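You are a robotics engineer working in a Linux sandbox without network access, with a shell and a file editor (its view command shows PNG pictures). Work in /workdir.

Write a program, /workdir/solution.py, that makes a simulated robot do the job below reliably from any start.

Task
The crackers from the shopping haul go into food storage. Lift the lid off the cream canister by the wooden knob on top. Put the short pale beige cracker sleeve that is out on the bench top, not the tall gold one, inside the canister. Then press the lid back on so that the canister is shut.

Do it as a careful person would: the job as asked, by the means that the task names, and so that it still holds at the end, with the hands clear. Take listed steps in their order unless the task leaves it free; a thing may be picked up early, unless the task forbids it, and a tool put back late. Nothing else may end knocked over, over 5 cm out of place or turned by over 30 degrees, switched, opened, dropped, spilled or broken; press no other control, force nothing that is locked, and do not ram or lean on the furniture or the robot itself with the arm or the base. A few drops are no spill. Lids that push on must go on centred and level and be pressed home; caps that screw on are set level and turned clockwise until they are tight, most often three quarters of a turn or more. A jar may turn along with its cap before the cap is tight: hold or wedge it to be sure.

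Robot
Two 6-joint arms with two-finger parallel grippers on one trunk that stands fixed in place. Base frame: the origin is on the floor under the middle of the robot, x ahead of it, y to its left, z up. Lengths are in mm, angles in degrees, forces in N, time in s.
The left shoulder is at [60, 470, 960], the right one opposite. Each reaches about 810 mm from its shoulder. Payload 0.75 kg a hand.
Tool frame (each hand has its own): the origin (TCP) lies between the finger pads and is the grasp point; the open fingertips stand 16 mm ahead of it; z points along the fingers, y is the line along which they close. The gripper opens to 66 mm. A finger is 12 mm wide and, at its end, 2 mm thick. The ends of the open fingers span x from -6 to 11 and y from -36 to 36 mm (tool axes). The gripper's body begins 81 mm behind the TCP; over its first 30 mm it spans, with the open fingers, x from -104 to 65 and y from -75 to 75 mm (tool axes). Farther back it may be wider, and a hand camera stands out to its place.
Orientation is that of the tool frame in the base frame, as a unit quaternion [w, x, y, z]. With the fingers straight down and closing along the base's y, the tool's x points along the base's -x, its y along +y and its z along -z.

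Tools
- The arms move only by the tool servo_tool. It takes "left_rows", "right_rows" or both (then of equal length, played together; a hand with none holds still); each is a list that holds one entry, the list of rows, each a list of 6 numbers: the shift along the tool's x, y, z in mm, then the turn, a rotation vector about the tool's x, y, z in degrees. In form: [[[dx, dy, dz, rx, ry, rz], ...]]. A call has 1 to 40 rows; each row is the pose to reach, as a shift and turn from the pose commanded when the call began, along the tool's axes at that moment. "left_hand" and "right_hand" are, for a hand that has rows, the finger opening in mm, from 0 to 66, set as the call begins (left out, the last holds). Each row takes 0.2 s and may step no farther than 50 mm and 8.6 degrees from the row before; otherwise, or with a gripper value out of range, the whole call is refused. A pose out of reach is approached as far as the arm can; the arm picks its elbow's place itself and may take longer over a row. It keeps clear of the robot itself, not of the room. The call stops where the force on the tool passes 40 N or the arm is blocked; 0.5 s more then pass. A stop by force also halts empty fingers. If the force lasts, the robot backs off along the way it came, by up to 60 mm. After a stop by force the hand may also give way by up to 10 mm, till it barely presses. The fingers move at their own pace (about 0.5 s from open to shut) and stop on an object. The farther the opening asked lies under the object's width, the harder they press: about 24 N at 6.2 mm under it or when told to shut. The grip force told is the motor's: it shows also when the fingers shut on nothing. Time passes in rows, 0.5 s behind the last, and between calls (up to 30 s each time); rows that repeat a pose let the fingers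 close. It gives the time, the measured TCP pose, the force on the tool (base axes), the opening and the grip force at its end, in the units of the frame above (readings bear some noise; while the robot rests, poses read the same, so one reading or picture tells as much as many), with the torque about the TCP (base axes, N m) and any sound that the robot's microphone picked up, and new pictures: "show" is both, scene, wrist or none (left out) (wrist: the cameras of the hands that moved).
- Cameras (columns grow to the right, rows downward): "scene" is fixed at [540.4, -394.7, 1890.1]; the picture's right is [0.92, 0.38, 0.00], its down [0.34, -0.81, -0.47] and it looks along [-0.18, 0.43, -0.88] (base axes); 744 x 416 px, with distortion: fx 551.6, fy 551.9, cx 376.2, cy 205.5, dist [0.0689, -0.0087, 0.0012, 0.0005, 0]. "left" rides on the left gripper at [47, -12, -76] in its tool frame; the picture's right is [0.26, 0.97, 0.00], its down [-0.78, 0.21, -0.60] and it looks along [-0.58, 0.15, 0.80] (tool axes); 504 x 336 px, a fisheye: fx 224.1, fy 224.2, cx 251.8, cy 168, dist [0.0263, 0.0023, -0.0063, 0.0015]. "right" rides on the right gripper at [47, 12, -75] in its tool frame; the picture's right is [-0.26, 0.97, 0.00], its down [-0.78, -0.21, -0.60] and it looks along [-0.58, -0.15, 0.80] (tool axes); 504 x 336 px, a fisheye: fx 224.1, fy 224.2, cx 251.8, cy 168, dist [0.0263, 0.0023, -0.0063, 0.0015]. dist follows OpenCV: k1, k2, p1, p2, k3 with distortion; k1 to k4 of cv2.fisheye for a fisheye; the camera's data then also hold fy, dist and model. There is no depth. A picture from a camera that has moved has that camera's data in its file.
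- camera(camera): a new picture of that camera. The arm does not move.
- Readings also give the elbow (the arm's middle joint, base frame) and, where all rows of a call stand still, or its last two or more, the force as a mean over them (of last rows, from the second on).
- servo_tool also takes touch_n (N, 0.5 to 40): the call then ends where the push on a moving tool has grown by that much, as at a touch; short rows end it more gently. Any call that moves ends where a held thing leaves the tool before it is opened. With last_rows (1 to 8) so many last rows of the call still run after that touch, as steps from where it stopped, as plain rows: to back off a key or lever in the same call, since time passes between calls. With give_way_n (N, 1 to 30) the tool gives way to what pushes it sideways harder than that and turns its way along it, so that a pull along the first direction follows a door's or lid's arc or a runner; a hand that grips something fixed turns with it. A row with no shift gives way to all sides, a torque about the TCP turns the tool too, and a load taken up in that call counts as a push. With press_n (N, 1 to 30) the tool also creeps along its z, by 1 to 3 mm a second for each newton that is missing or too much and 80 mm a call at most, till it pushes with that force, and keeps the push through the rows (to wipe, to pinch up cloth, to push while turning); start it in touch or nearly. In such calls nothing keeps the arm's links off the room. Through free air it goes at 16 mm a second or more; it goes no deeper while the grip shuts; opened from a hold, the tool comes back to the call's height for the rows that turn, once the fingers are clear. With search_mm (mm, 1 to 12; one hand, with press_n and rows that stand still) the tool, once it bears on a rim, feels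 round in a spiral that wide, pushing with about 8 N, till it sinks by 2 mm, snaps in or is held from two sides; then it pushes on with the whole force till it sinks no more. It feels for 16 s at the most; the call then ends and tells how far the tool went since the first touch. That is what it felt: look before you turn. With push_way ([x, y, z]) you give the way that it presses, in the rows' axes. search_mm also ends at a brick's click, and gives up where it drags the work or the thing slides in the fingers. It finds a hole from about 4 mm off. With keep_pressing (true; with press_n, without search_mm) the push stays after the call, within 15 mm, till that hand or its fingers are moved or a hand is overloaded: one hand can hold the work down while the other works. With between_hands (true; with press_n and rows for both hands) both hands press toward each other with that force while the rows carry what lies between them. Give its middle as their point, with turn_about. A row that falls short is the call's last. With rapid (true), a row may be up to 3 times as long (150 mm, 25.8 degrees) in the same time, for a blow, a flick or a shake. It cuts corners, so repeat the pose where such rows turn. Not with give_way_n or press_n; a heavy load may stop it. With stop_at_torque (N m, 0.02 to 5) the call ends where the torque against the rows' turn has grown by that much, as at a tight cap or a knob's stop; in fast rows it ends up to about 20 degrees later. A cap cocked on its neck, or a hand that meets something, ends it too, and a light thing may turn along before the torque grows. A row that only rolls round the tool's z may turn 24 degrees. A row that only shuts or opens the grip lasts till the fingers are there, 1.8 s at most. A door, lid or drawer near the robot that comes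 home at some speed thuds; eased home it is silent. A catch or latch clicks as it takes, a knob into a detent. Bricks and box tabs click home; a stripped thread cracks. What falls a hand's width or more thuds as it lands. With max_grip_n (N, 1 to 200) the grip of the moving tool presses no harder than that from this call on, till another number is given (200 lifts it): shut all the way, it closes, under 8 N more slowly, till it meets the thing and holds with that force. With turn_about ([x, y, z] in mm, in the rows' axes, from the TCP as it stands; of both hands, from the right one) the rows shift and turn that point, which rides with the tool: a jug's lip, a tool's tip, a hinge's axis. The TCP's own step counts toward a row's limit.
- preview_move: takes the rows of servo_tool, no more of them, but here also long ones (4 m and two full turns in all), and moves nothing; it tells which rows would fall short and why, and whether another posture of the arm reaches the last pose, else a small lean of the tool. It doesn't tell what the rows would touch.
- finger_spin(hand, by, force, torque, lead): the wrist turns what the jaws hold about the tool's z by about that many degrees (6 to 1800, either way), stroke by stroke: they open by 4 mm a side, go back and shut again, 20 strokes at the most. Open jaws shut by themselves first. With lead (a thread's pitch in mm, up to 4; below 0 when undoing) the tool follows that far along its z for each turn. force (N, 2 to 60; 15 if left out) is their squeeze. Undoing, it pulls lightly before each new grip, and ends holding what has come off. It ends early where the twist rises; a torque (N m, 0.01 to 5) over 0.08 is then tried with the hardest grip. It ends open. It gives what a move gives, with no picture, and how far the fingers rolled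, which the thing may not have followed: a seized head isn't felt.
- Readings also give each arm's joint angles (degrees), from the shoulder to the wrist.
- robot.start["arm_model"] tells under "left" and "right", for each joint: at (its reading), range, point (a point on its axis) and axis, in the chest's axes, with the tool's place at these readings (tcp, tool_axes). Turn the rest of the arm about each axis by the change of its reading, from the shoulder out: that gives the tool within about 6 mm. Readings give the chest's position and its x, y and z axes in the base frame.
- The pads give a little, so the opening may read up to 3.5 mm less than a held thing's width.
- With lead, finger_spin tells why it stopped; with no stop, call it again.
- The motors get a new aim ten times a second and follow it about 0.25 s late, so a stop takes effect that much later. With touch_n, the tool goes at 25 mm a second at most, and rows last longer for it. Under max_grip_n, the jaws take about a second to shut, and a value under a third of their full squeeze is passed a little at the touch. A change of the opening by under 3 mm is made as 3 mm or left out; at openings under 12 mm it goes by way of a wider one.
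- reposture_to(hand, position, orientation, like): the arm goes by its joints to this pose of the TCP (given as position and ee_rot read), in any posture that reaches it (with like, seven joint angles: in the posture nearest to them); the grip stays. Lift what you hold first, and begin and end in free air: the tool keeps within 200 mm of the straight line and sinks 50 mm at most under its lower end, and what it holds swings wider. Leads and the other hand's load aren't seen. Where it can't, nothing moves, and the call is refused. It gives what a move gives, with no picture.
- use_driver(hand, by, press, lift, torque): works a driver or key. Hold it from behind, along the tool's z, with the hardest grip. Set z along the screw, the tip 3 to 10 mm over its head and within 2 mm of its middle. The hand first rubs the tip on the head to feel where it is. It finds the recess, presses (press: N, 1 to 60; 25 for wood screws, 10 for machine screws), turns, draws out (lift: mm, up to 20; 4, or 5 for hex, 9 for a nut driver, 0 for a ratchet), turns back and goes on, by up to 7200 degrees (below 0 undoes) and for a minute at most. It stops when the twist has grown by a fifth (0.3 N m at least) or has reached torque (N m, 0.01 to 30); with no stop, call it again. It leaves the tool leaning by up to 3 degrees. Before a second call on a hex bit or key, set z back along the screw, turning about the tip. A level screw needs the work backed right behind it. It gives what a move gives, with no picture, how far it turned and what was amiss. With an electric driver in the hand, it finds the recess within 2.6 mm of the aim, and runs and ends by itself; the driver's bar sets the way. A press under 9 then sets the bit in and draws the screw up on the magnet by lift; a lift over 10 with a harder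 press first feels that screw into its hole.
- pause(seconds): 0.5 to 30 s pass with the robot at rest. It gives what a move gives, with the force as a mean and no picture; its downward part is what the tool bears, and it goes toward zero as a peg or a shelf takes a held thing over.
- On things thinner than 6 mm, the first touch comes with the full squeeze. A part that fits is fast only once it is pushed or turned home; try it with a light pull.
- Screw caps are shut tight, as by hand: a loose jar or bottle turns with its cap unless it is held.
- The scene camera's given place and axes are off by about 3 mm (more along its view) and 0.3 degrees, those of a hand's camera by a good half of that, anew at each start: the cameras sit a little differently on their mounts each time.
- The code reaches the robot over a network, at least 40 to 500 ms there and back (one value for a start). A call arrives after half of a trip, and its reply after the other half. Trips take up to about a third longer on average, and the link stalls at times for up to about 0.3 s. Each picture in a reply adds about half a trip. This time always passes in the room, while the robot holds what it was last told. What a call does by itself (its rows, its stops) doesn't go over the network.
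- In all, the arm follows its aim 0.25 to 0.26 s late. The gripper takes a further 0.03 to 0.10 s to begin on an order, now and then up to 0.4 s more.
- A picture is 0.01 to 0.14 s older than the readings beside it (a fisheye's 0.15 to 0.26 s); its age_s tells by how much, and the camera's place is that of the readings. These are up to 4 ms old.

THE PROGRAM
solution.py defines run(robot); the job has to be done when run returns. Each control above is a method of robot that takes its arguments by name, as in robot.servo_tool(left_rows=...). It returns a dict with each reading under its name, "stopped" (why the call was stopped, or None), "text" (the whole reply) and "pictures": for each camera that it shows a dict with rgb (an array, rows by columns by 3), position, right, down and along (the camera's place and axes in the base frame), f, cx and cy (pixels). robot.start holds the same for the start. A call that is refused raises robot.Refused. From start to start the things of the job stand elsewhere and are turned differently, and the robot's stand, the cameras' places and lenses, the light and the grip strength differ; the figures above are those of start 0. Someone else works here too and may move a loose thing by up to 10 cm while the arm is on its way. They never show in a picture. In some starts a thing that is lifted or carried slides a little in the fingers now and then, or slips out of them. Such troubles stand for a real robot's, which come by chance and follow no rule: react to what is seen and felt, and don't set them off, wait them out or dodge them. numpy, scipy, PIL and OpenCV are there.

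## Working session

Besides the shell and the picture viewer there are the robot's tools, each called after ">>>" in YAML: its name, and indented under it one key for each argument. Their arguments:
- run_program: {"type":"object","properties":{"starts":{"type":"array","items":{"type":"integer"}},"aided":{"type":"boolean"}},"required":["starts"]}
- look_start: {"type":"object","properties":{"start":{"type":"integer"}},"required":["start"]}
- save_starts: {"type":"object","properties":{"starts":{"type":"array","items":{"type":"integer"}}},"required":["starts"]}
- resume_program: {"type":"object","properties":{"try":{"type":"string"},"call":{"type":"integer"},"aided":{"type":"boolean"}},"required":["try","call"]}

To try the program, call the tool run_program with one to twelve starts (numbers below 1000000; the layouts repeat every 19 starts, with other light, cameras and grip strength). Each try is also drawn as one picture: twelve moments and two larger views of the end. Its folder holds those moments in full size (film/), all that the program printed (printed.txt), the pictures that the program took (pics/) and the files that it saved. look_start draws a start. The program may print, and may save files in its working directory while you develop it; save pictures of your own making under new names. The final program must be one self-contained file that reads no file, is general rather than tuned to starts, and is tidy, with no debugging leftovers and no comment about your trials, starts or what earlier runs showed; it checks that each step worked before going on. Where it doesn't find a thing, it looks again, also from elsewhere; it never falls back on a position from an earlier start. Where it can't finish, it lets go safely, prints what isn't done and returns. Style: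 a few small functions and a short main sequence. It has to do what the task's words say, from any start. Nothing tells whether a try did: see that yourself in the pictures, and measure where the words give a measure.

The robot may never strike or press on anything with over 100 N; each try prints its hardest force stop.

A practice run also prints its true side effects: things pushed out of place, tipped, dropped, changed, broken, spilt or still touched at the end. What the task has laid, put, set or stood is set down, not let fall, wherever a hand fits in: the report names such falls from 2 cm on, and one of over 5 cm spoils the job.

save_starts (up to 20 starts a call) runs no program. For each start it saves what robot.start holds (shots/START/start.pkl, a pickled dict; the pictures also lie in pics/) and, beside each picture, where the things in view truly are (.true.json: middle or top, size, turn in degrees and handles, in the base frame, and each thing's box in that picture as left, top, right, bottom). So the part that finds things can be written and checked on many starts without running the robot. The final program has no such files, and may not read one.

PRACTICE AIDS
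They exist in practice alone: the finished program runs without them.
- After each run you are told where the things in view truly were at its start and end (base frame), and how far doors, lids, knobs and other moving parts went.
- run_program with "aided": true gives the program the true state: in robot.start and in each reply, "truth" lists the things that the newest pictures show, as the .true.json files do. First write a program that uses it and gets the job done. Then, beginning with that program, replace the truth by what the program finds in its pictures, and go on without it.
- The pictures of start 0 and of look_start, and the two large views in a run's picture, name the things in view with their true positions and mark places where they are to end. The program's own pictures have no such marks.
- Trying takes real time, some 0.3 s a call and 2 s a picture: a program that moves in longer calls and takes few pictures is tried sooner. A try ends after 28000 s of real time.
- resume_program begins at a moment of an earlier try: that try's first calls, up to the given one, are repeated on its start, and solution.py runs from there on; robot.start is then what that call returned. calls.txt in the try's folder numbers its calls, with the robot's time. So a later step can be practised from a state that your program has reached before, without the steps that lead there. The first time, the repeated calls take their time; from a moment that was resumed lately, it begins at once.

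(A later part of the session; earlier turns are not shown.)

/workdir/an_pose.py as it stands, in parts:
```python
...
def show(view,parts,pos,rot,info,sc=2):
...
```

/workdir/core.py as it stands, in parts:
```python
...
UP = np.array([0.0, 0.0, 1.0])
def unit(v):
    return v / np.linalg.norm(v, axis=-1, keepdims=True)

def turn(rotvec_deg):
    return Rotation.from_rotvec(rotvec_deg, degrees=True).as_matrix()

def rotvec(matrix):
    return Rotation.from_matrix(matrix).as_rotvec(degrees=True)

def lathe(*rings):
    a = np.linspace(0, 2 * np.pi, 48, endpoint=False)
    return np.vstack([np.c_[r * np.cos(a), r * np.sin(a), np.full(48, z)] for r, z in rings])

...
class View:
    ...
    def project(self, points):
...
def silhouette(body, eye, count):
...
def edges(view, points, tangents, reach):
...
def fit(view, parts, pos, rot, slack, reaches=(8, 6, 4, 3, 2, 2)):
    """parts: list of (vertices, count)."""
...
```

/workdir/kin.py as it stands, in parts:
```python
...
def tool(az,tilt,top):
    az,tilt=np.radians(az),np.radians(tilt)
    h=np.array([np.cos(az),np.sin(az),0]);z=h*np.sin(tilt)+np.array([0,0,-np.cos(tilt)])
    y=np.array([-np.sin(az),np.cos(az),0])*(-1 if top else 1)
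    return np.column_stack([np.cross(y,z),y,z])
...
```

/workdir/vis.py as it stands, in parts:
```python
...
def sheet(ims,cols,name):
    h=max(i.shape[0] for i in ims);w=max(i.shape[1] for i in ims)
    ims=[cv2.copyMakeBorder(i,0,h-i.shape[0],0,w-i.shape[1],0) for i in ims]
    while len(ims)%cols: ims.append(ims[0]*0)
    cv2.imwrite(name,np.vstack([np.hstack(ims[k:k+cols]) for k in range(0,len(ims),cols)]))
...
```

View /workdir/view/a.png

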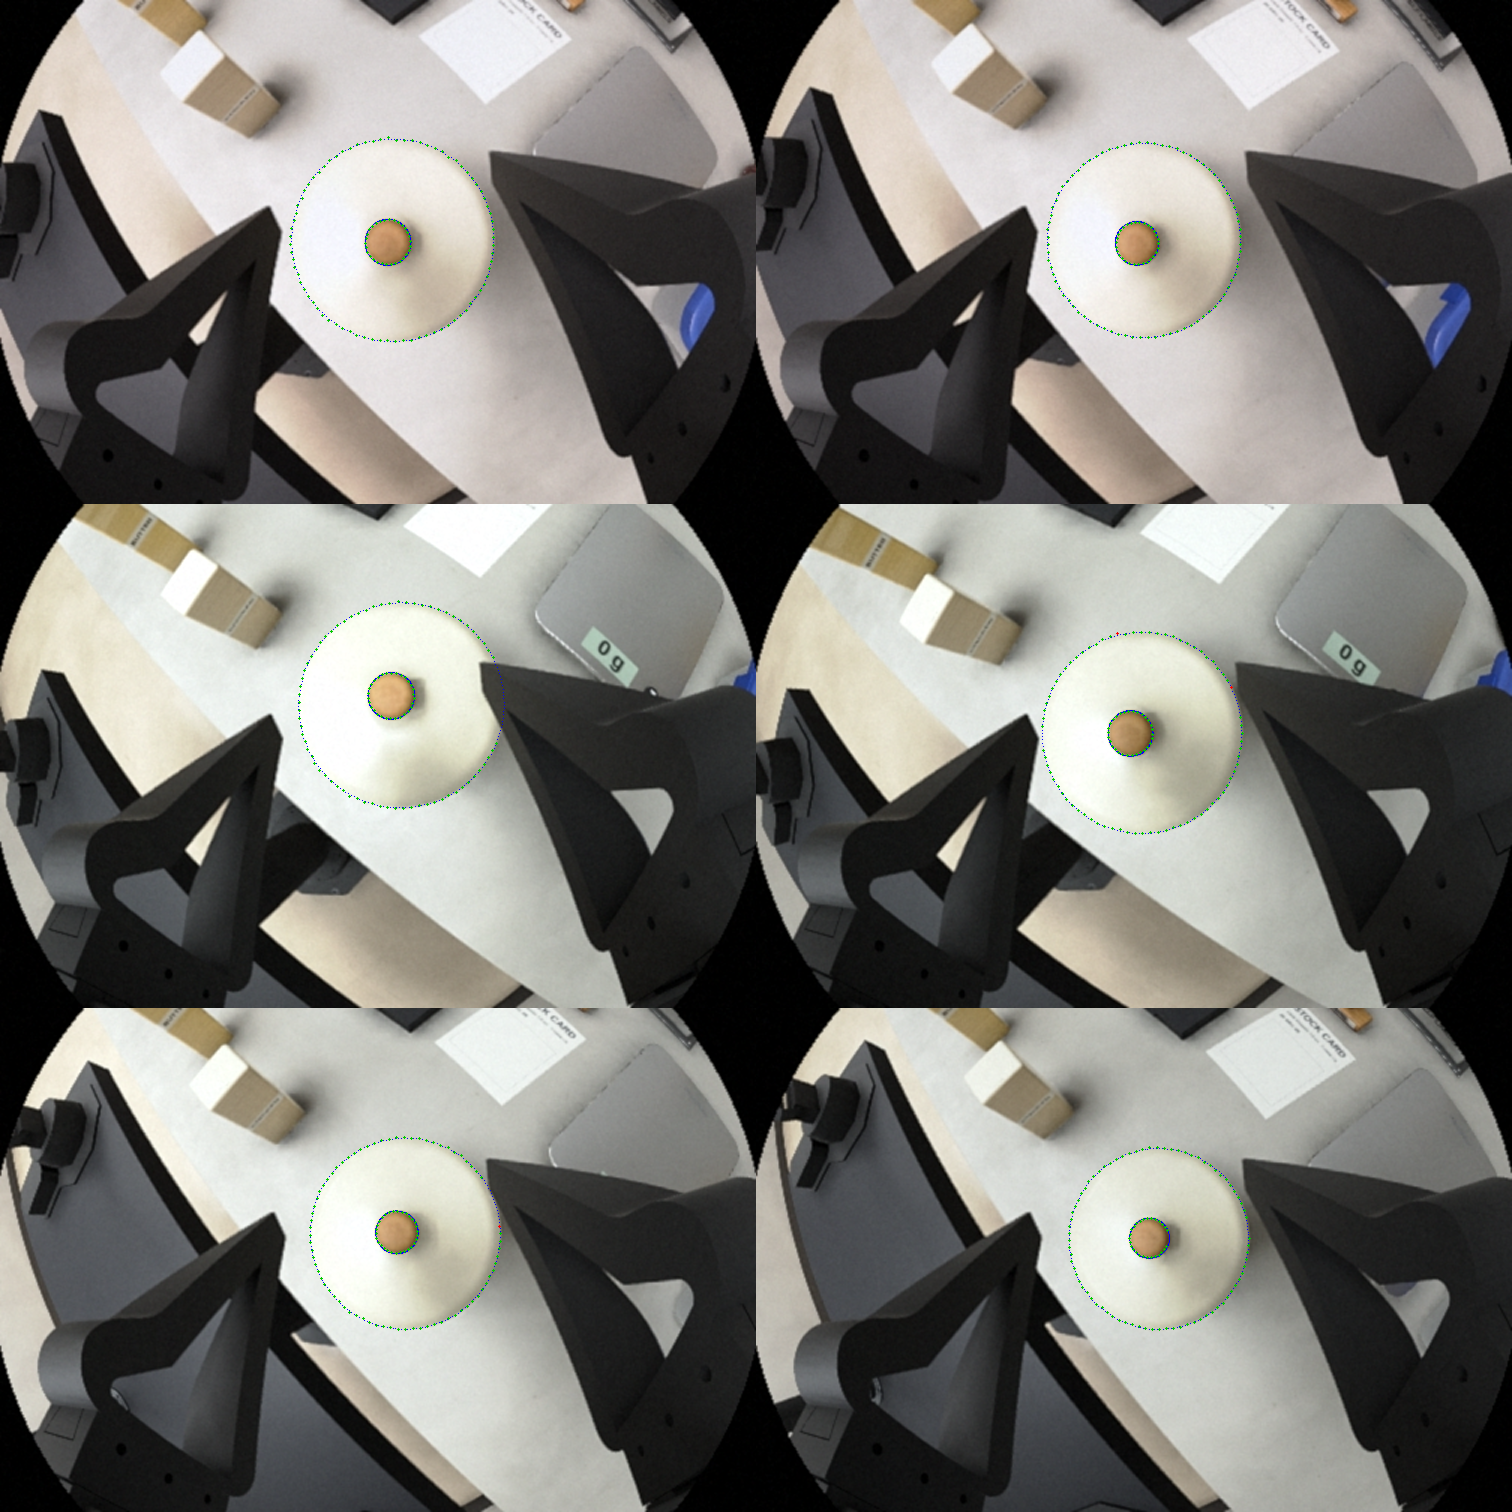

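```bash
cd /workdir; cat > an_pose2.py <<'EOF'
from an_pose import *
def rbrick(sx,sy,sz,r,top_only=False):
    a=np.radians(np.arange(0,91,30));ring=[]
    for k,(i,j) in enumerate([(1,1),(-1,1),(-1,-1),(1,-1)]):
        ring+= [[i*(sx/2-r)+r*np.cos(t+k*np.pi/2),j*(sy/2-r)+r*np.sin(t+k*np.pi/2)] for t in a]
    ring=np.array(ring)
    return np.vstack([np.c_[ring,np.full(len(ring),z)] for z in ([sz] if top_only else [0,sz])])
if __name__=='__main__':
  ims=[]
  for run in sys.argv[1:]:
    L=pickle.load(open(run+'/log.pkl','rb'))
    c=np.array([t for t in L[0]['truth'] if t['name']=='chicken cracker sleeve'][0]['centre'])-[0,0,60]
    for i,l in enumerate(L[1:],1):
        if 'left' not in l.get('pictures',{}): continue
        v=View(l['pictures']['left'])
        parts=[(rbrick(49,44,120,3),100),(rbrick(49,44,120,3,True),40)]
        best=None
        for dx in (-12,0,12):
          for dy in (-12,0,12):
            r=fit(v,parts,c+[dx,dy,0],np.eye(3),[10,10,10,4,4,4],(16,12,8,6,4,3,2,2))
            if best is None or r[2]>best[2]: best=r
        pos,rot,sc,seen,info=best
        tcp=np.array(l['left_position'])
        print(i,'tcp',tcp,'tilt',rotvec(rot),'perr',tcp+rot.T@(pos-tcp)-c,'score %.2f %.2f'%(sc,seen))
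        if i in(35,40): ims.append(show(v,parts,pos,rot,info,1.5))
  sheet(ims,2,'view/a.png')
EOF
python3 an_pose2.py runs/005_start0 runs/005_start3 runs/005_start6
```

```text
34 tcp [ 430.   133.3 1058.8] tilt [-2.5  3.8  0.5] perr [ 3.3 10.4 -6.7] score 0.92 0.81
35 tcp [ 412.5  153.4 1084.8] tilt [-2.4  3.8  2.3] perr [ 5.5  8.3 -9.1] score 0.92 1.00
36 tcp [ 400.6  151.2 1102.3] tilt [-2.1  3.6  0.7] perr [ 4.7  8.7 -9.1] score 0.94 1.00
37 tcp [ 430.5  171.  1067.2] tilt [-2.3  5.1  1.6] perr [ 3.5  7.  -3.7] score 0.95 0.86
38 tcp [ 404.5  169.6 1088.7] tilt [-2.6  3.7  1.9] perr [ 4.4  8.9 -8.8] score 0.82 0.81
39 tcp [ 398.1  171.2 1088.3] tilt [-4.9 -9.1  1.1] perr [-15.9  15.1 -32.9] score 0.79 0.78
40 tcp [ 411.4  144.1 1095.2] tilt [-2.3  3.8  0.5] perr [ 4.9  9.5 -8.7] score 0.95 1.00
41 tcp [ 424.8  165.1 1053.9] tilt [-2.   2.9  1.9] perr [-1.1  6.4 -2.7] score 0.95 0.78
42 tcp [ 408.4  165.1 1098.6] tilt [-2.2  3.7  2. ] perr [ 5.4  6.9 -9.2] score 0.87 1.00
43 tcp [ 422.   142.9 1069. ] tilt [-2.3  3.8  0.8] perr [ 4.5  9.4 -8.1] score 0.92 1.00
44 tcp [ 423.9  167.6 1077.3] tilt [-2.7  3.8  1.7] perr [ 5.1  8.2 -8.2] score 0.90 1.00
45 tcp [ 429.4  167.  1087.6] tilt [-2.3  5.3  1.2] perr [ 5.1  6.3 -3.6] score 0.97 0.85
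46 tcp [ 400.5  140.6 1074.6] tilt [-1.3  4.4  3.6] perr [ 10.1   6.5 -11.9] score 0.90 0.78
47 tcp [ 395.7  153.1 1077.9] tilt [-2.3  3.9  1.7] perr [  6.9   9.6 -10.1] score 0.95 0.79
34 tcp [ 458.6  146.6 1049.5] tilt [-0.  -1.9  3.5] perr [ 5.6 -7.6 -3.3] score 0.95 0.59
35 tcp [ 454.4  146.5 1074. ] tilt [-0.9 -3.4  1.2] perr [-0.9 -0.7  0.8] score 0.96 0.67
36 tcp [ 468.2  146.1 1064.8] tilt [ 0.1 -1.9  3.4] perr [ 5.4 -7.  -4. ] score 0.97 0.81
37 tcp [ 472.7  132.6 1054. ] tilt [ 0.3 -1.7  3.5] perr [ 5.3 -7.5 -3.4] score 0.91 0.74
38 tcp [ 452.   119.1 1092.5] tilt [-0.3 -1.9  2.5] perr [ 5.4 -3.4 -5.5] score 0.99 1.00
39 tcp [ 440.2  115.6 1069.3] tilt [-0.5 -2.   2.4] perr [ 5.6 -3.3 -4.7] score 1.00 0.79
40 tcp [ 473.5  123.4 1079. ] tilt [-0.7 -1.8  2. ] perr [ 5.6 -2.3 -4.6] score 0.91 1.00
41 tcp [ 461.1  123.4 1045.6] tilt [-0.3 -2.1  2.4] perr [ 3.6 -4.4 -2.2] score 0.98 0.80
42 tcp [ 469.   123.3 1087.2] tilt [-0.6 -1.9  3. ] perr [ 3.5 -4.1 -3.8] score 0.96 1.00
43 tcp [ 452.3  124.1 1070.8] tilt [-0.7 -1.8  1.9] perr [ 6.4 -2.3 -5.1] score 0.90 0.83
44 tcp [ 459.   145.6 1092.7] tilt [ 0.4 -1.7  3.3] perr [ 6.  -6.9 -5.9] score 0.99 0.89
45 tcp [ 443.4  132.4 1049. ] tilt [-0.4 -2.8  0. ] perr [ 4.  -1.5 -2.2] score 0.96 0.66
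46 tcp [ 460.1  128.3 1095.2] tilt [-0.6 -1.7  2.5] perr [ 5.1 -3.5 -4.3] score 0.96 1.00
47 tcp [ 472.1  141.6 1063.5] tilt [-1.  -2.9  0.8] perr [ 1.2 -0.8  0.1] score 0.96 0.71
34 tcp [ 332.7   32.1 1045.9] tilt [-0.1  0.8 -0.2] perr [ 1.8 -0.3 -5.7] score 0.94 0.79
35 tcp [ 311.5   52.  1079.9] tilt [-1.   1.4  0.4] perr [  6.7   2.4 -10.2] score 0.91 1.00
36 tcp [ 302.6   49.9 1102.1] tilt [-1.2  1.5 -0.4] perr [  7.6   4.1 -11.9] score 0.98 1.00
37 tcp [ 327.8   69.5 1065. ] tilt [-1.3  1.5 -0.6] perr [ 6.9  3.4 -9.8] score 0.87 0.99
38 tcp [ 303.8   69.3 1085.8] tilt [-1.2  1.3 -0.5] perr [ 6.6  3.  -9.4] score 0.91 0.83
39 tcp [ 298.1   70.7 1089.6] tilt [-0.9  1.4  0.2] perr [  6.4   0.9 -10.4] score 0.99 1.00
40 tcp [ 312.2   43.1 1095.2] tilt [-1.3  1.6 -0.3] perr [  7.7   3.7 -10.7] score 0.99 1.00
41 tcp [ 321.5   63.8 1052.3] tilt [-1.2  1.5  0.2] perr [ 6.4  1.8 -9. ] score 0.86 0.79
42 tcp [ 309.5   64.  1100.5] tilt [-1.3  1.5 -0.2] perr [  8.    3.2 -11.8] score 0.95 1.00
43 tcp [ 320.9   41.2 1068.3] tilt [-1.5  1.5 -0.8] perr [ 6.6  4.8 -9.8] score 0.98 1.00
44 tcp [ 322.1   68.1 1075.5] tilt [-1.2  1.5 -0.4] perr [  6.4   2.6 -10.1] score 0.91 1.00
45 tcp [ 328.8   66.2 1088.7] tilt [-1.3  1.6 -0.3] perr [  7.3   3.5 -11. ] score 0.88 0.96
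46 tcp [ 299.2   44.  1089.6] tilt [-1.2  1.6 -0.7] perr [  8.2   4.8 -11.1] score 0.97 0.82
47 tcp [ 295.3   54.5 1090.3] tilt [-1.1  1.7  0.3] perr [  9.    2.7 -11.9] score 0.86 0.89
```

View /workdir/view/a.png

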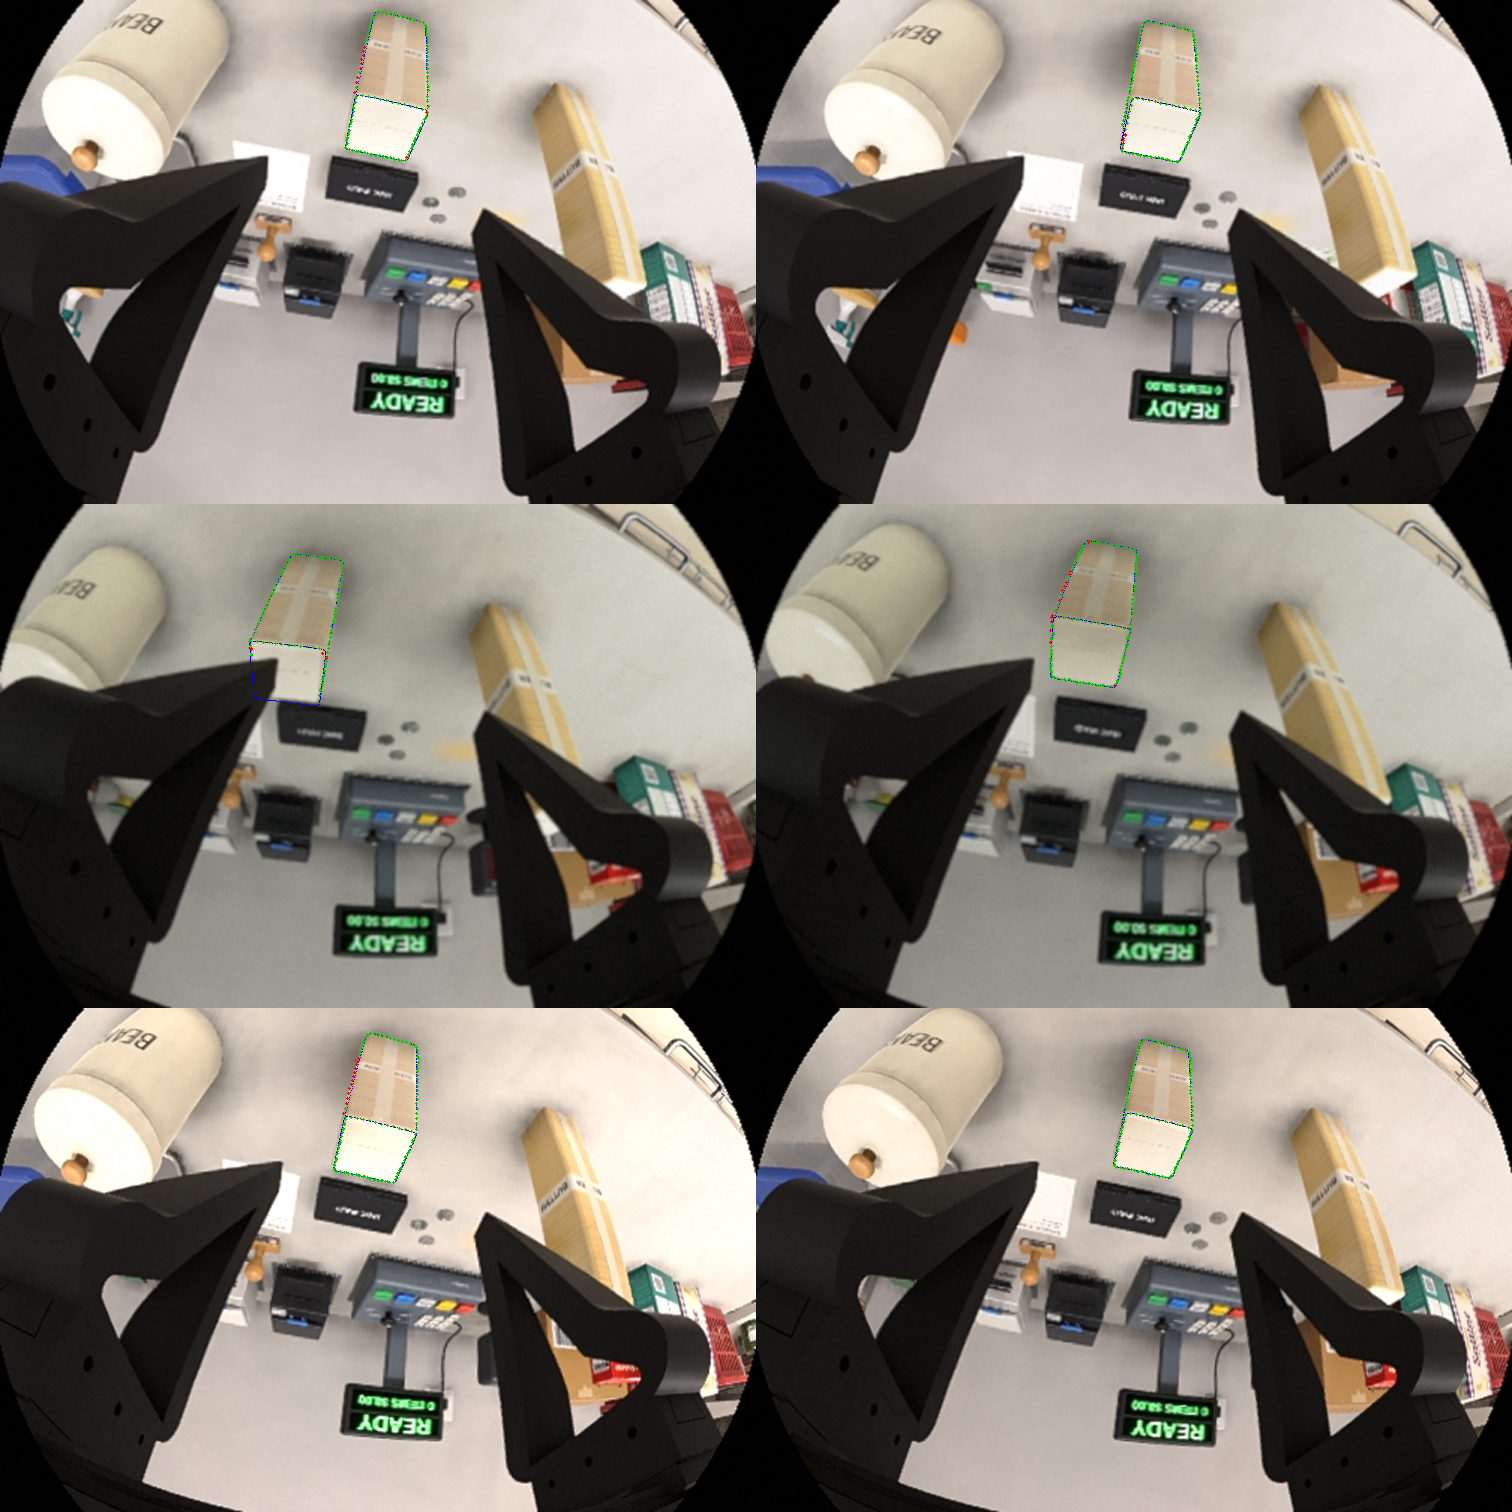

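```bash
cd /workdir; cat > calib.py <<'EOF'
from an_pose2 import *
from scipy.optimize import least_squares
from scipy.sparse import lil_matrix
names=dict(sx=49,sy=44,sz=120,sr=3,tx=47,ty=38,tz=198,lr=56,lz=15.5,l0=0,lr2=53,lz2=19.5,kr=10.8,kz=39,kh=5,cr=53,cb=2.5)
def world(th,c):
    t=dict(zip(names,th))
    o=c*[1,1,0]+[0,0,860]
    a=np.radians(np.arange(-75,76,25))
    knob=lathe(*[(t['kr']-t['kh']+t['kh']*np.cos(x),t['kz']+t['kh']*np.sin(x)) for x in a])
    return [rbrick(t['sx'],t['sy'],t['sz'],t['sr'])+o+[-20,200,0],rbrick(t['sx'],t['sy'],t['sz'],t['sr'],True)+o+[-20,200,0],
      rbrick(t['tx'],t['ty'],t['tz'],t['sr'])+o+[-10,370,0],
      lathe((t['lr'],t['l0']),(t['lr'],t['lz']),(t['lr']-1,t['lz']+2.4),(t['lr2'],t['lz2']),(8,23))+o+[0,0,121],knob+o+[0,0,121],
      lathe((t['cr']-t['cb'],0),(t['cr']-.3*t['cb'],.3*t['cb']),(t['cr'],t['cb']),(t['cr'],121))+o]
cnt=[80,40,80,100,30,80]
th=np.array(list(names.values()),float)
views=[]
for run in sys.argv[1:]:
    L=pickle.load(open(run+'/log.pkl','rb'))
    c=np.array([t for t in L[0]['truth'] if t['name']=='lid'][0]['centre'])
    for h,ii in (('right',(3,5,6,9,15)),('left',(35,36,40,42,44,46))):
      for i in ii:
        v=View(L[i]['pictures'][h]);tcp=np.array(L[i][h+'_position'])
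        parts=[(b-tcp,n) for b,n in zip(world(th,c),cnt)]
        best=None
        for k in range(30):
            rng=np.random.default_rng(k)
            r=fit(v,parts,tcp+rng.normal(0,3,3),turn(rng.normal(0,2.5,3)),[10,10,10,4,4,4],(16,12,8,6,4,3,2,2))
            if best is None or r[2]>best[2]: best=r
        print(run,h,i,best[0]-tcp,rotvec(best[1]),round(best[2],2))
        if best[2]>.6: views.append([v,c,tcp,np.r_[best[0]-tcp,rotvec(best[1])]])
def bodies(th,c,tcp,x): return [(b-tcp)@turn(x[3:]).T+tcp+x[:3] for b in world(th,c)]
def dist(v,b,tg):
    p,_=silhouette(b,v.eye,400);u=v.project(p)
    j=np.linalg.norm(tg[:,None]-u[None],axis=2).argmin(1)
    t=unit(u[(j+1)%400]-u[j-1]);d=tg-u[j]
    s=np.sign(np.cross(np.c_[u-u.mean(0),0*u[:,0]],np.c_[np.roll(u,-1,0)-u,0*u[:,0]])[:,2].sum())
    return s*(d[:,0]*t[:,1]-d[:,1]*t[:,0])
for it in range(4):
    H=np.diag(1/np.full(len(th),2.)**2);g=-H@(th-np.array(list(names.values())));store=[]
    for V in views:
        v,c,tcp,x=V;B=bodies(th,c,tcp,x);T=[]
        for k,(b,n) in enumerate(zip(B,cnt)):
            p,t=silhouette(b,v.eye,n);tg,_,s,_=edges(v,p,t,2.5)
            ok=s>.8
            if k==5:
                hull=v.project(silhouette(B[3],v.eye,100)[0]).astype(np.float32)
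                ok&=np.array([cv2.pointPolygonTest(hull,tuple(map(float,u)),True)<-4 for u in tg])
            T.append(tg[ok])
        f=lambda th,x:np.concatenate([dist(v,b,tg) for b,tg in zip(bodies(th,c,tcp,x),T) if len(tg)])
        r=f(th,x);w=1/(1+(r/.5)**2)**2
        A=np.column_stack([(f(th+.1*e,x)-r)*10 for e in np.eye(len(th))]);C=np.column_stack([(f(th,x+.05*e)-r)*20 for e in np.eye(6)])
        Hc=np.linalg.inv(C.T*w@C);M=A.T*w@C
        H+=A.T*w@A-M@Hc@M.T;g+=-A.T*w@r+M@Hc@(C.T*w@r);store.append((Hc,M,C.T*w@r,np.median(abs(r))))
    d=np.linalg.solve(H,g);th=th+d
    for V,(Hc,M,b,_) in zip(views,store): V[3]=V[3]+Hc@(-b-M.T@d)
    print(dict(zip(names,th.round(2).tolist())),np.mean([s[3] for s in store]))
print(np.sqrt(np.diag(np.linalg.inv(H))).round(2).tolist())
for V in views: print(V[2],V[3])
ims=[show(V[0],[(b,1) for b in bodies(th,*V[1:])],np.zeros(3),np.eye(3),None,3) for V in (views[1],views[-1])]
sheet(ims,1,'view/a.png')
EOF
time python3 calib.py runs/005_start0 runs/005_start3 runs/005_start6 | tail -42
```

```text
runs/005_start6 left 40 [ 0.7 -0.4 -3.3] [-0.6  0.9  0.2] 0.75
runs/005_start6 left 42 [ 0.5  0.2 -3.4] [-0.6  0.9  0. ] 0.74
runs/005_start6 left 44 [ 0.6  1.  -3.6] [-0.9  1.   0.1] 0.7
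runs/005_start6 left 46 [ 2.8 -0.9  0. ] [-0.2  1.7  0.3] 0.74
{'sx': 48.24, 'sy': 43.74, 'sz': 119.59, 'sr': 2.52, 'tx': 46.48, 'ty': 37.12, 'tz': 197.81, 'lr': 55.88, 'lz': 15.26, 'l0': -0.1, 'lr2': 52.27, 'lz2': 20.02, 'kr': 10.59, 'kz': 39.13, 'kh': 5.49, 'cr': 53.0, 'cb': 2.86} 0.38036696809897874
{'sx': 47.62, 'sy': 43.55, 'sz': 119.1, 'sr': 2.0, 'tx': 45.97, 'ty': 36.55, 'tz': 197.74, 'lr': 55.78, 'lz': 15.04, 'l0': -0.3, 'lr2': 51.51, 'lz2': 20.36, 'kr': 10.51, 'kz': 39.09, 'kh': 5.58, 'cr': 53.01, 'cb': 2.98} 0.319270579621701
{'sx': 47.21, 'sy': 43.43, 'sz': 118.56, 'sr': 1.6, 'tx': 45.61, 'ty': 36.21, 'tz': 197.63, 'lr': 55.69, 'lz': 14.76, 'l0': -0.58, 'lr2': 51.05, 'lz2': 20.42, 'kr': 10.46, 'kz': 38.92, 'kh': 5.6, 'cr': 53.03, 'cb': 2.93} 0.2848022277036016
{'sx': 47.0, 'sy': 43.33, 'sz': 118.14, 'sr': 1.24, 'tx': 45.4, 'ty': 35.95, 'tz': 197.46, 'lr': 55.64, 'lz': 14.5, 'l0': -0.84, 'lr2': 50.74, 'lz2': 20.35, 'kr': 10.44, 'kz': 38.73, 'kh': 5.53, 'cr': 53.06, 'cb': 2.85} 0.2641543503144232
[0.1, 0.09, 0.24, 0.29, 0.22, 0.4, 0.76, 0.09, 0.34, 0.26, 0.78, 0.49, 0.04, 0.3, 0.34, 0.09, 0.49]
[ 505.3  -45.2 1095.2] [ 0.5 -4.1  8.6  4.6  1.8 -1.8]
[ 472.6  -70.4 1091.3] [ 0.8 -3.2  7.7  4.6  1.7 -2.2]
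[ 513.9  -39.4 1080.5] [ 1.3 -4.6  8.9  4.6  2.  -2.1]
[ 493.7  -73.3 1077.7] [ 1.2 -3.7  8.7  4.6  1.7 -2.4]
[ 478.7  -32.1 1096.7] [ 0.1 -3.6  8.3  4.5  1.9 -1.8]
[ 412.5  153.4 1084.8] [-1.8  4.7 -1.6 -1.7  3.2  2.4]
[ 400.6  151.2 1102.3] [-2.   3.7 -1.7 -1.5  3.2  2.2]
[ 411.4  144.1 1095.2] [-1.6  4.4 -1.4 -1.7  3.4  2.2]
[ 408.4  165.1 1098.6] [-1.6  3.9 -1.3 -1.7  3.2  2.2]
[ 423.9  167.6 1077.3] [-1.4  5.1 -1.1 -2.   3.3  2.2]
[ 400.5  140.6 1074.6] [ 1.7  3.1  1.6 -1.   4.5  2.7]
[ 536.5 -108.6 1081.8] [-4.4  1.8 -1.5  0.1 -2.4  0.5]
[ 536.7  -81.8 1100.4] [-4.2  1.8 -1.   0.3 -2.4  0.4]
[ 551.1  -66.1 1096.7] [-2.9  3.9  4.4  0.8 -2.9  0.4]
[ 544.7  -73.7 1073.9] [-4.8  2.1 -0.1  0.2 -2.4  0.5]
[ 532.9 -110.2 1079.1] [-4.6  1.4 -1.9  0.1 -2.3  0.3]
[ 454.4  146.5 1074. ] [ 1.7 -3.3  5.2 -0.5 -1.9  2.3]
[ 468.2  146.1 1064.8] [ 1.8 -3.8  4.8 -0.2 -1.9  2.5]
[ 473.5  123.4 1079. ] [ 2.6 -2.9  1.8 -0.7 -1.5  2.8]
[ 469.   123.3 1087.2] [ 0.7 -3.9  1.8 -0.4 -1.9  2.6]
[ 459.   145.6 1092.7] [ 0.9 -3.1  0.9 -0.1 -2.1  2.7]
[ 460.1  128.3 1095.2] [ 1.1 -3.8  1.5 -0.4 -1.9  2.6]
[ 402.  -147.  1097.8] [ 0.1  4.1 -0.5  0.4 -1.9 -2. ]
[ 372.6 -170.4 1103.7] [-0.3  4.5 -0.5  0.6 -2.1 -1.8]
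[ 413.7 -140.6 1082.1] [-0.6  3.9  0.1  0.5 -2.  -1.8]
[ 392.2 -173.7 1093.5] [ 0.   3.7 -0.9  0.3 -2.  -1.9]
[ 375.5 -134.5 1105.9] [-1.   4.8  0.2  0.9 -2.3 -1.6]
[ 311.5   52.  1079.9] [ 3.1 -1.4  1.3 -0.2  2.   0.3]
[ 302.6   49.9 1102.1] [ 0.1 -0.4 -3.2 -0.5  0.9  0.2]
[ 312.2   43.1 1095.2] [ 0.7 -0.3 -2.7 -0.6  1.   0.2]
[ 309.5   64.  1100.5] [ 0.6  0.3 -2.9 -0.7  1.1  0.1]
[ 322.1   68.1 1075.5] [ 0.2  0.5 -2.5 -0.8  1.   0.2]
[ 299.2   44.  1089.6] [ 2.5 -0.8  0.1 -0.4  1.7  0.4]
real	0m44.003s
user	0m43.354s
sys	0m0.286s
```

View /workdir/view/a.png

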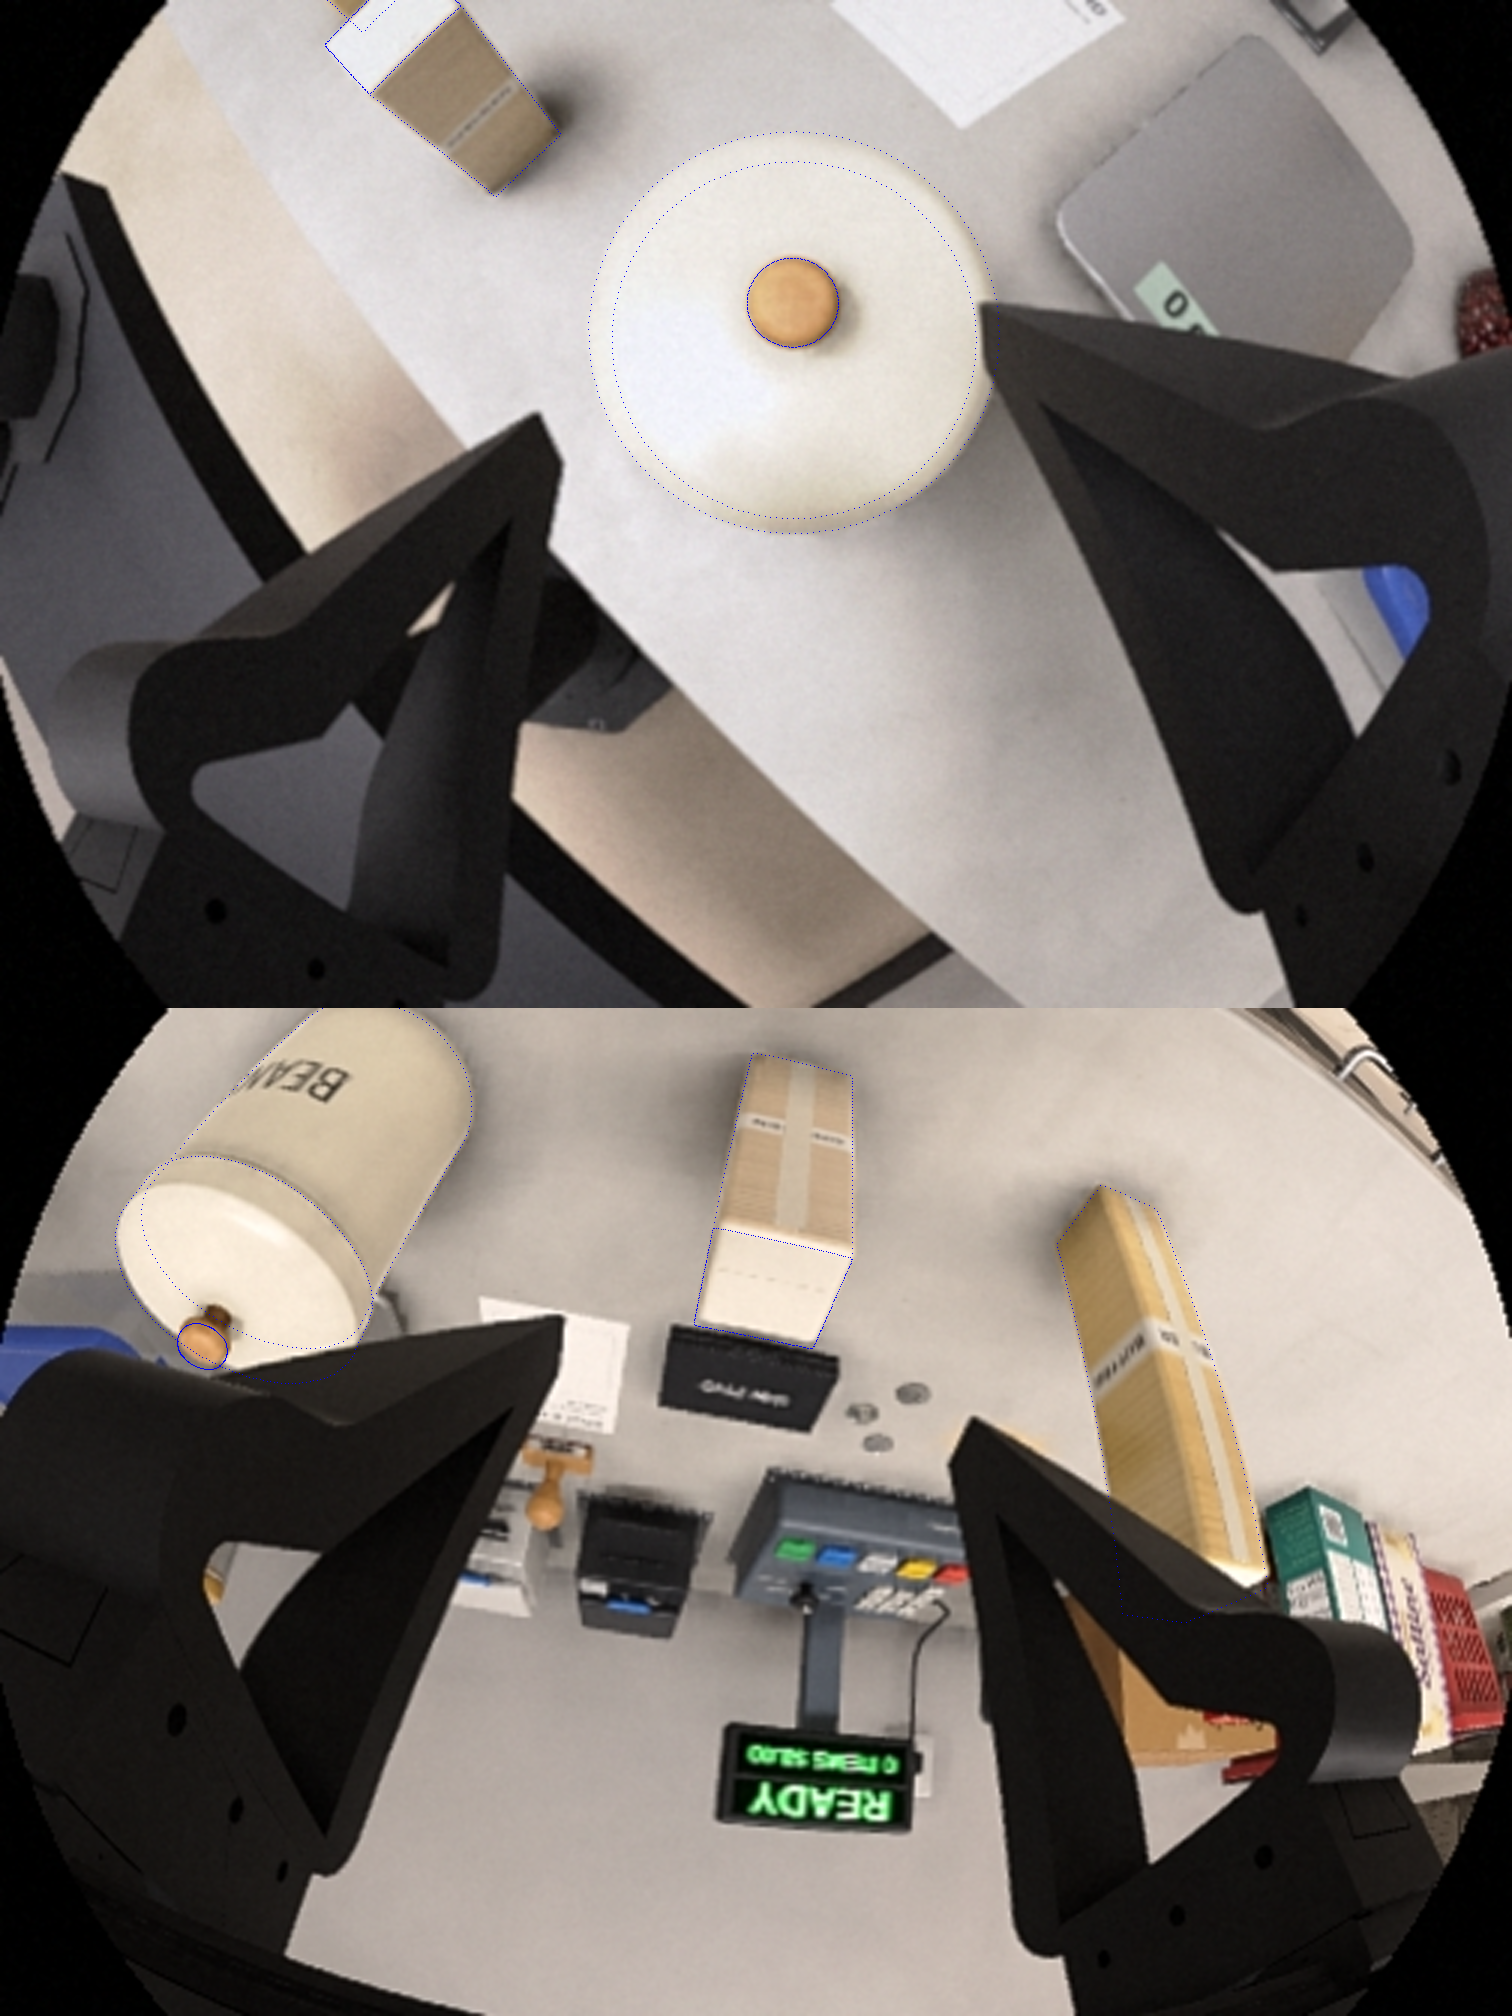

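```bash
cd /workdir; cat > arm.py <<'EOF'
from core import *
JOINTS = [0, 1, 3, 4, 5, 6]

def from_quat(q):
    return Rotation.from_quat([q[1], q[2], q[3], q[0]]).as_matrix()

def heading(degrees):
    return turn(UP * degrees)[:, 0]

def bearing(v):
    return np.degrees(np.arctan2(v[1], v[0]))

def hand_rot(azimuth, lean, camera_up):
    side = heading(azimuth + 90) * (-1 if camera_up else 1)
    ahead = turn(heading(azimuth + 90) * -lean) @ -UP
    return np.column_stack([np.cross(side, ahead), side, ahead])

class Arm:
    def __init__(self, robot, side, reply):
        self.robot, self.side = robot, side
        model, chest = robot.start["arm_model"][side], np.array(robot.start["chest position"])
        self.axes = unit(np.array(model["axis"])[JOINTS])
        self.points = np.array(model["point"])[JOINTS] + chest
        self.zero = np.array(model["at"])[JOINTS]
        self.limits = np.array(model["range"])[JOINTS] + [8, -8]
        self.limits[2, 0] = 30
        self.tool = np.array(model["tcp"]) + chest, np.array(model["tool_axes"]).T
        self.shoulder = self.points[1]
        self.twist = np.eye(3)
        self.lag, self.extra = np.zeros(6), np.zeros((2, 6))
        self.read(reply)

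    def forward(self, q):
        rot, shift, axes, points = np.eye(3), np.zeros(3), [], []
        for axis, point, spin in zip(self.axes, self.points, turn(self.axes * (q - self.zero)[:, None])):
            axes.append(rot @ axis)
            points.append(rot @ point + shift)
            rot, shift = rot @ spin, shift + rot @ (point - spin @ point)
        pos = rot @ self.tool[0] + shift
        return pos, rot @ self.tool[1], np.hstack([np.radians(np.cross(axes, pos - np.array(points))), axes]).T

    def inverse(self, pos, rot, q):
        for _ in range(40):
            at, facing, jac = self.forward(q)
            error = np.r_[pos - at, rotvec(rot @ facing.T)]
            if np.abs(error).max() < 0.02:
                return q
            step = np.linalg.solve(jac.T @ jac + 1e-3 * np.eye(6), jac.T @ error)
            q = q + step * min(1, 20 / np.abs(step).max())
        return None

    def read(self, reply):
        self.reply = reply
        self.pos = np.array(reply[self.side + "_position"])
        rot = from_quat(reply[self.side + "_ee_rot"])
        self.q = np.array(reply[self.side + "_joint angles"])[JOINTS]
        q = self.inverse(self.pos, rot, self.q)
        self.q = self.q if q is None else q
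        self.rot = self.twist @ rot
        self.width = reply[self.side + "_grip_width"]

    def friction(self, q):
        out = np.linalg.norm((self.forward(q)[0] - self.shoulder)[:2])
        return self.extra + [[0.15, out / 220, 1.0, 0.2, 0.35, 0.25], [-0.15, out / 2000, -0.1, -0.15, -0.15, -0.25]]

    def follow(self, path, grip=None, hold=2, learn=True, **options):
        start, facing, _ = self.forward(self.q - self.lag)
        lag, way, mark, rows = self.lag, np.zeros(6), self.q, []
        for q in path:
            going = np.abs(q - mark) > 0.12
            way, mark = np.where(going, np.sign(q - mark), way), np.where(going, q, mark)
            falling, rising = self.friction(q)
            lag = np.where(way < 0, falling, np.where(way > 0, rising, lag))
            pos, rot, _ = self.forward(q - lag)
            rows.append([*(facing.T @ (pos - start)), *rotvec(facing.T @ rot)])
        options[self.side + "_rows"] = [np.round(rows + rows[-1:] * hold, 3).tolist()]
        if grip is not None:
            options[self.side + "_hand"] = grip
        self.read(self.robot.servo_tool(**options))
        miss = self.q - path[-1]
        self.lag = lag + miss
        if self.reply["stopped"]:
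            self.lag, self.extra = self.friction(self.q).mean(0), np.zeros((2, 6))
        elif learn:
            self.extra += 0.7 * np.array([way < 0, way > 0]) * np.clip(miss, -1, 1)
        return not self.reply["stopped"]

    def line(self, pos, rot=None, step=18, **options):
        rot = self.rot if rot is None else rot
        swing = rotvec(rot @ self.rot.T)
        count = int(max(np.linalg.norm(pos - self.pos) / step, np.linalg.norm(swing) / 5)) + 1
        path = [self.q]
        for share in np.arange(1, count + 1) / count:
            facing = self.twist.T @ turn(swing * share) @ self.rot
            path.append(self.inverse(self.pos + (pos - self.pos) * share, facing, path[-1]))
        return self.follow(path[1:], **options)

    def travel(self, pos, rot, seed, **options):
        goal = self.inverse(pos, self.twist.T @ rot, seed)
        count = int(max(np.abs(goal - self.q).max() / 5, np.linalg.norm(pos - self.pos) / 18)) + 1
        return self.follow(np.linspace(self.q, goal, count + 1)[1:], **options)

    def view(self):
        pic = self.reply.get("pictures", {}).get(self.side) or self.robot.camera(camera=self.side)["pictures"][self.side]
        view = View(pic)
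        view.eye, view.axes = self.pos + self.twist @ (view.eye - self.pos), view.axes @ self.twist.T
        return view

    def level(self, pos, rot):
        """Takes a thing seen at this pose to be truly upright; corrects the hand's pose by it."""
        fix = turn(np.degrees(np.cross(rot[:, 2], UP)))
        self.twist, self.rot = fix @ self.twist, fix @ self.rot
        return self.pos + fix @ (pos - self.pos), fix @ rot
EOF
cat > spy.py <<'EOF'
import pickle
class Spy:
    def __init__(s,r): s.r=r;s.start=r.start;s.log=[r.start];s.Refused=r.Refused
    def __getattr__(s,n):
        def f(**k):
            o=getattr(s.r,n)(**k);o['call']=n;o['args']=k;s.log.append(o);return o
        return f
    def save(s): pickle.dump(s.log,open('log.pkl','wb'))
    def truth(s,name,near=None):
        for l in s.log[::-1]:
            for t in l.get('truth',[]) or []:
                if t['name']==name and (name!='lid' or t['size'][0]>105 and t['size'][0]<118 and t['size'][2]>40): return t
EOF
cat > exp1.py <<'EOF'
from arm import *
from spy import Spy
import vis
np.set_printoptions(precision=1,suppress=True,linewidth=200)
LID=lathe((55.7,0),(55.7,14.5),(54.7,17),(51,20.3),(8,23))
KNOB=lathe(*[(4.95+5.5*np.cos(x),38.8+5.5*np.sin(x)) for x in np.radians(np.arange(-75,76,25))])
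PARTS=[(LID,80),(KNOB,30)]
def say(robot,a,tag,goal=None):
    l=a.reply;h=a.side;t=robot.truth('lid');c=robot.truth('canister')
    snd=[x for x in l['text'].split('\n') if 'sound' in x or 'heard' in x or 'click' in x]
    print(len(robot.log)-1,tag,'pos',a.pos,'err',None if goal is None else a.pos-goal,'F',l[h+'_ft_force'],'w',a.width,'| lid',t['centre'],t['tilt'],'can',c['centre'],c['tilt'],l['stopped'] or '',snd or '')
def see(a,guess):
    v=a.view();k=vis.knob(dict(v.pic,position=v.eye,right=v.axes[0],down=v.axes[1],along=v.axes[2]),guess+[0,0,39],10.45)
    pos,rot,sc,seen,_=fit(v,PARTS,k-[0,0,39],np.eye(3),[10,10,10,4,4,.01],(16,12,8,6,4,3,2,2))
    print('   seen',pos,rotvec(rot),round(sc,2),round(seen,2));return pos,rot
def go(robot,a,p,R,tag,n=3,tol=1.,**k):
    for i in range(n):
        a.line(p,R,**k);say(robot,a,tag,p)
        if np.abs(a.pos-p).max()<tol: break
def grasp(robot,lean=33):
    L=Arm(robot,'left',robot.start);a=Arm(robot,'right',robot.start)
    L.travel(np.array([300,470,1180.]),hand_rot(0,0,False),L.q)
    c=np.array(robot.truth('lid')['centre'])-[0,0,22]
    R=hand_rot(bearing(c-a.shoulder)+18,lean,True)
    a.travel(np.array([330,-300,1150.]),hand_rot(45,lean,True),np.array([40,20,60,0,70,170.]));say(robot,a,'park')
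    go(robot,a,c+[0,0,100],R,'hover',1,show='wrist')
    c,_=a.level(*see(a,c))
    go(robot,a,c+[0,0,65],R,'hover2',3,step=6,show='wrist')
    c,_=a.level(*see(a,c))
    go(robot,a,c+[0,0,41]+heading(bearing(R[:,2]))*0,R,'down',3,step=5,show='wrist')
    see(a,c)
    a.follow([a.q],grip=0,hold=5,show='wrist');say(robot,a,'grip')
    return L,a,c,R
def run(robot):
    robot=Spy(robot)
    try:
        L,a,c,R=grasp(robot)
        p,r=see(a,c);home=a.pos.copy();Rh=a.rot.copy()
        off=[[0,0,0],[2,0,0],[0,3,0],[-4,0,0],[0,-6,0]]
        for o in off:
            print('=== offset',o)
            go(robot,a,a.pos+[0,0,35],None,'lift',1,step=5,show='wrist')
            p,r=see(a,c)
            can=np.array(robot.truth('canister')['centre']);lid=np.array(robot.truth('lid')['centre'])
            goal=a.pos+(can-lid)*[1,1,0]+o; z=a.pos[2]+1003-lid[2]
            Rn=turn(np.degrees(np.cross(r[:,2],UP)))@a.rot
            go(robot,a,np.r_[goal[:2],z+22],Rn,'align',3,step=5,show='wrist')
            for dz in (14,8,2,-4,-10):
                a.line(np.r_[goal[:2],z+dz],Rn,step=2,show='wrist',learn=False);say(robot,a,'dz %d'%dz)
    finally:
        robot.save()
EOF
cat > solution.py <<'EOF'
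import sys; sys.path.insert(0,'/workdir')
from exp1 import run
EOF
```

```text
(no output)
```

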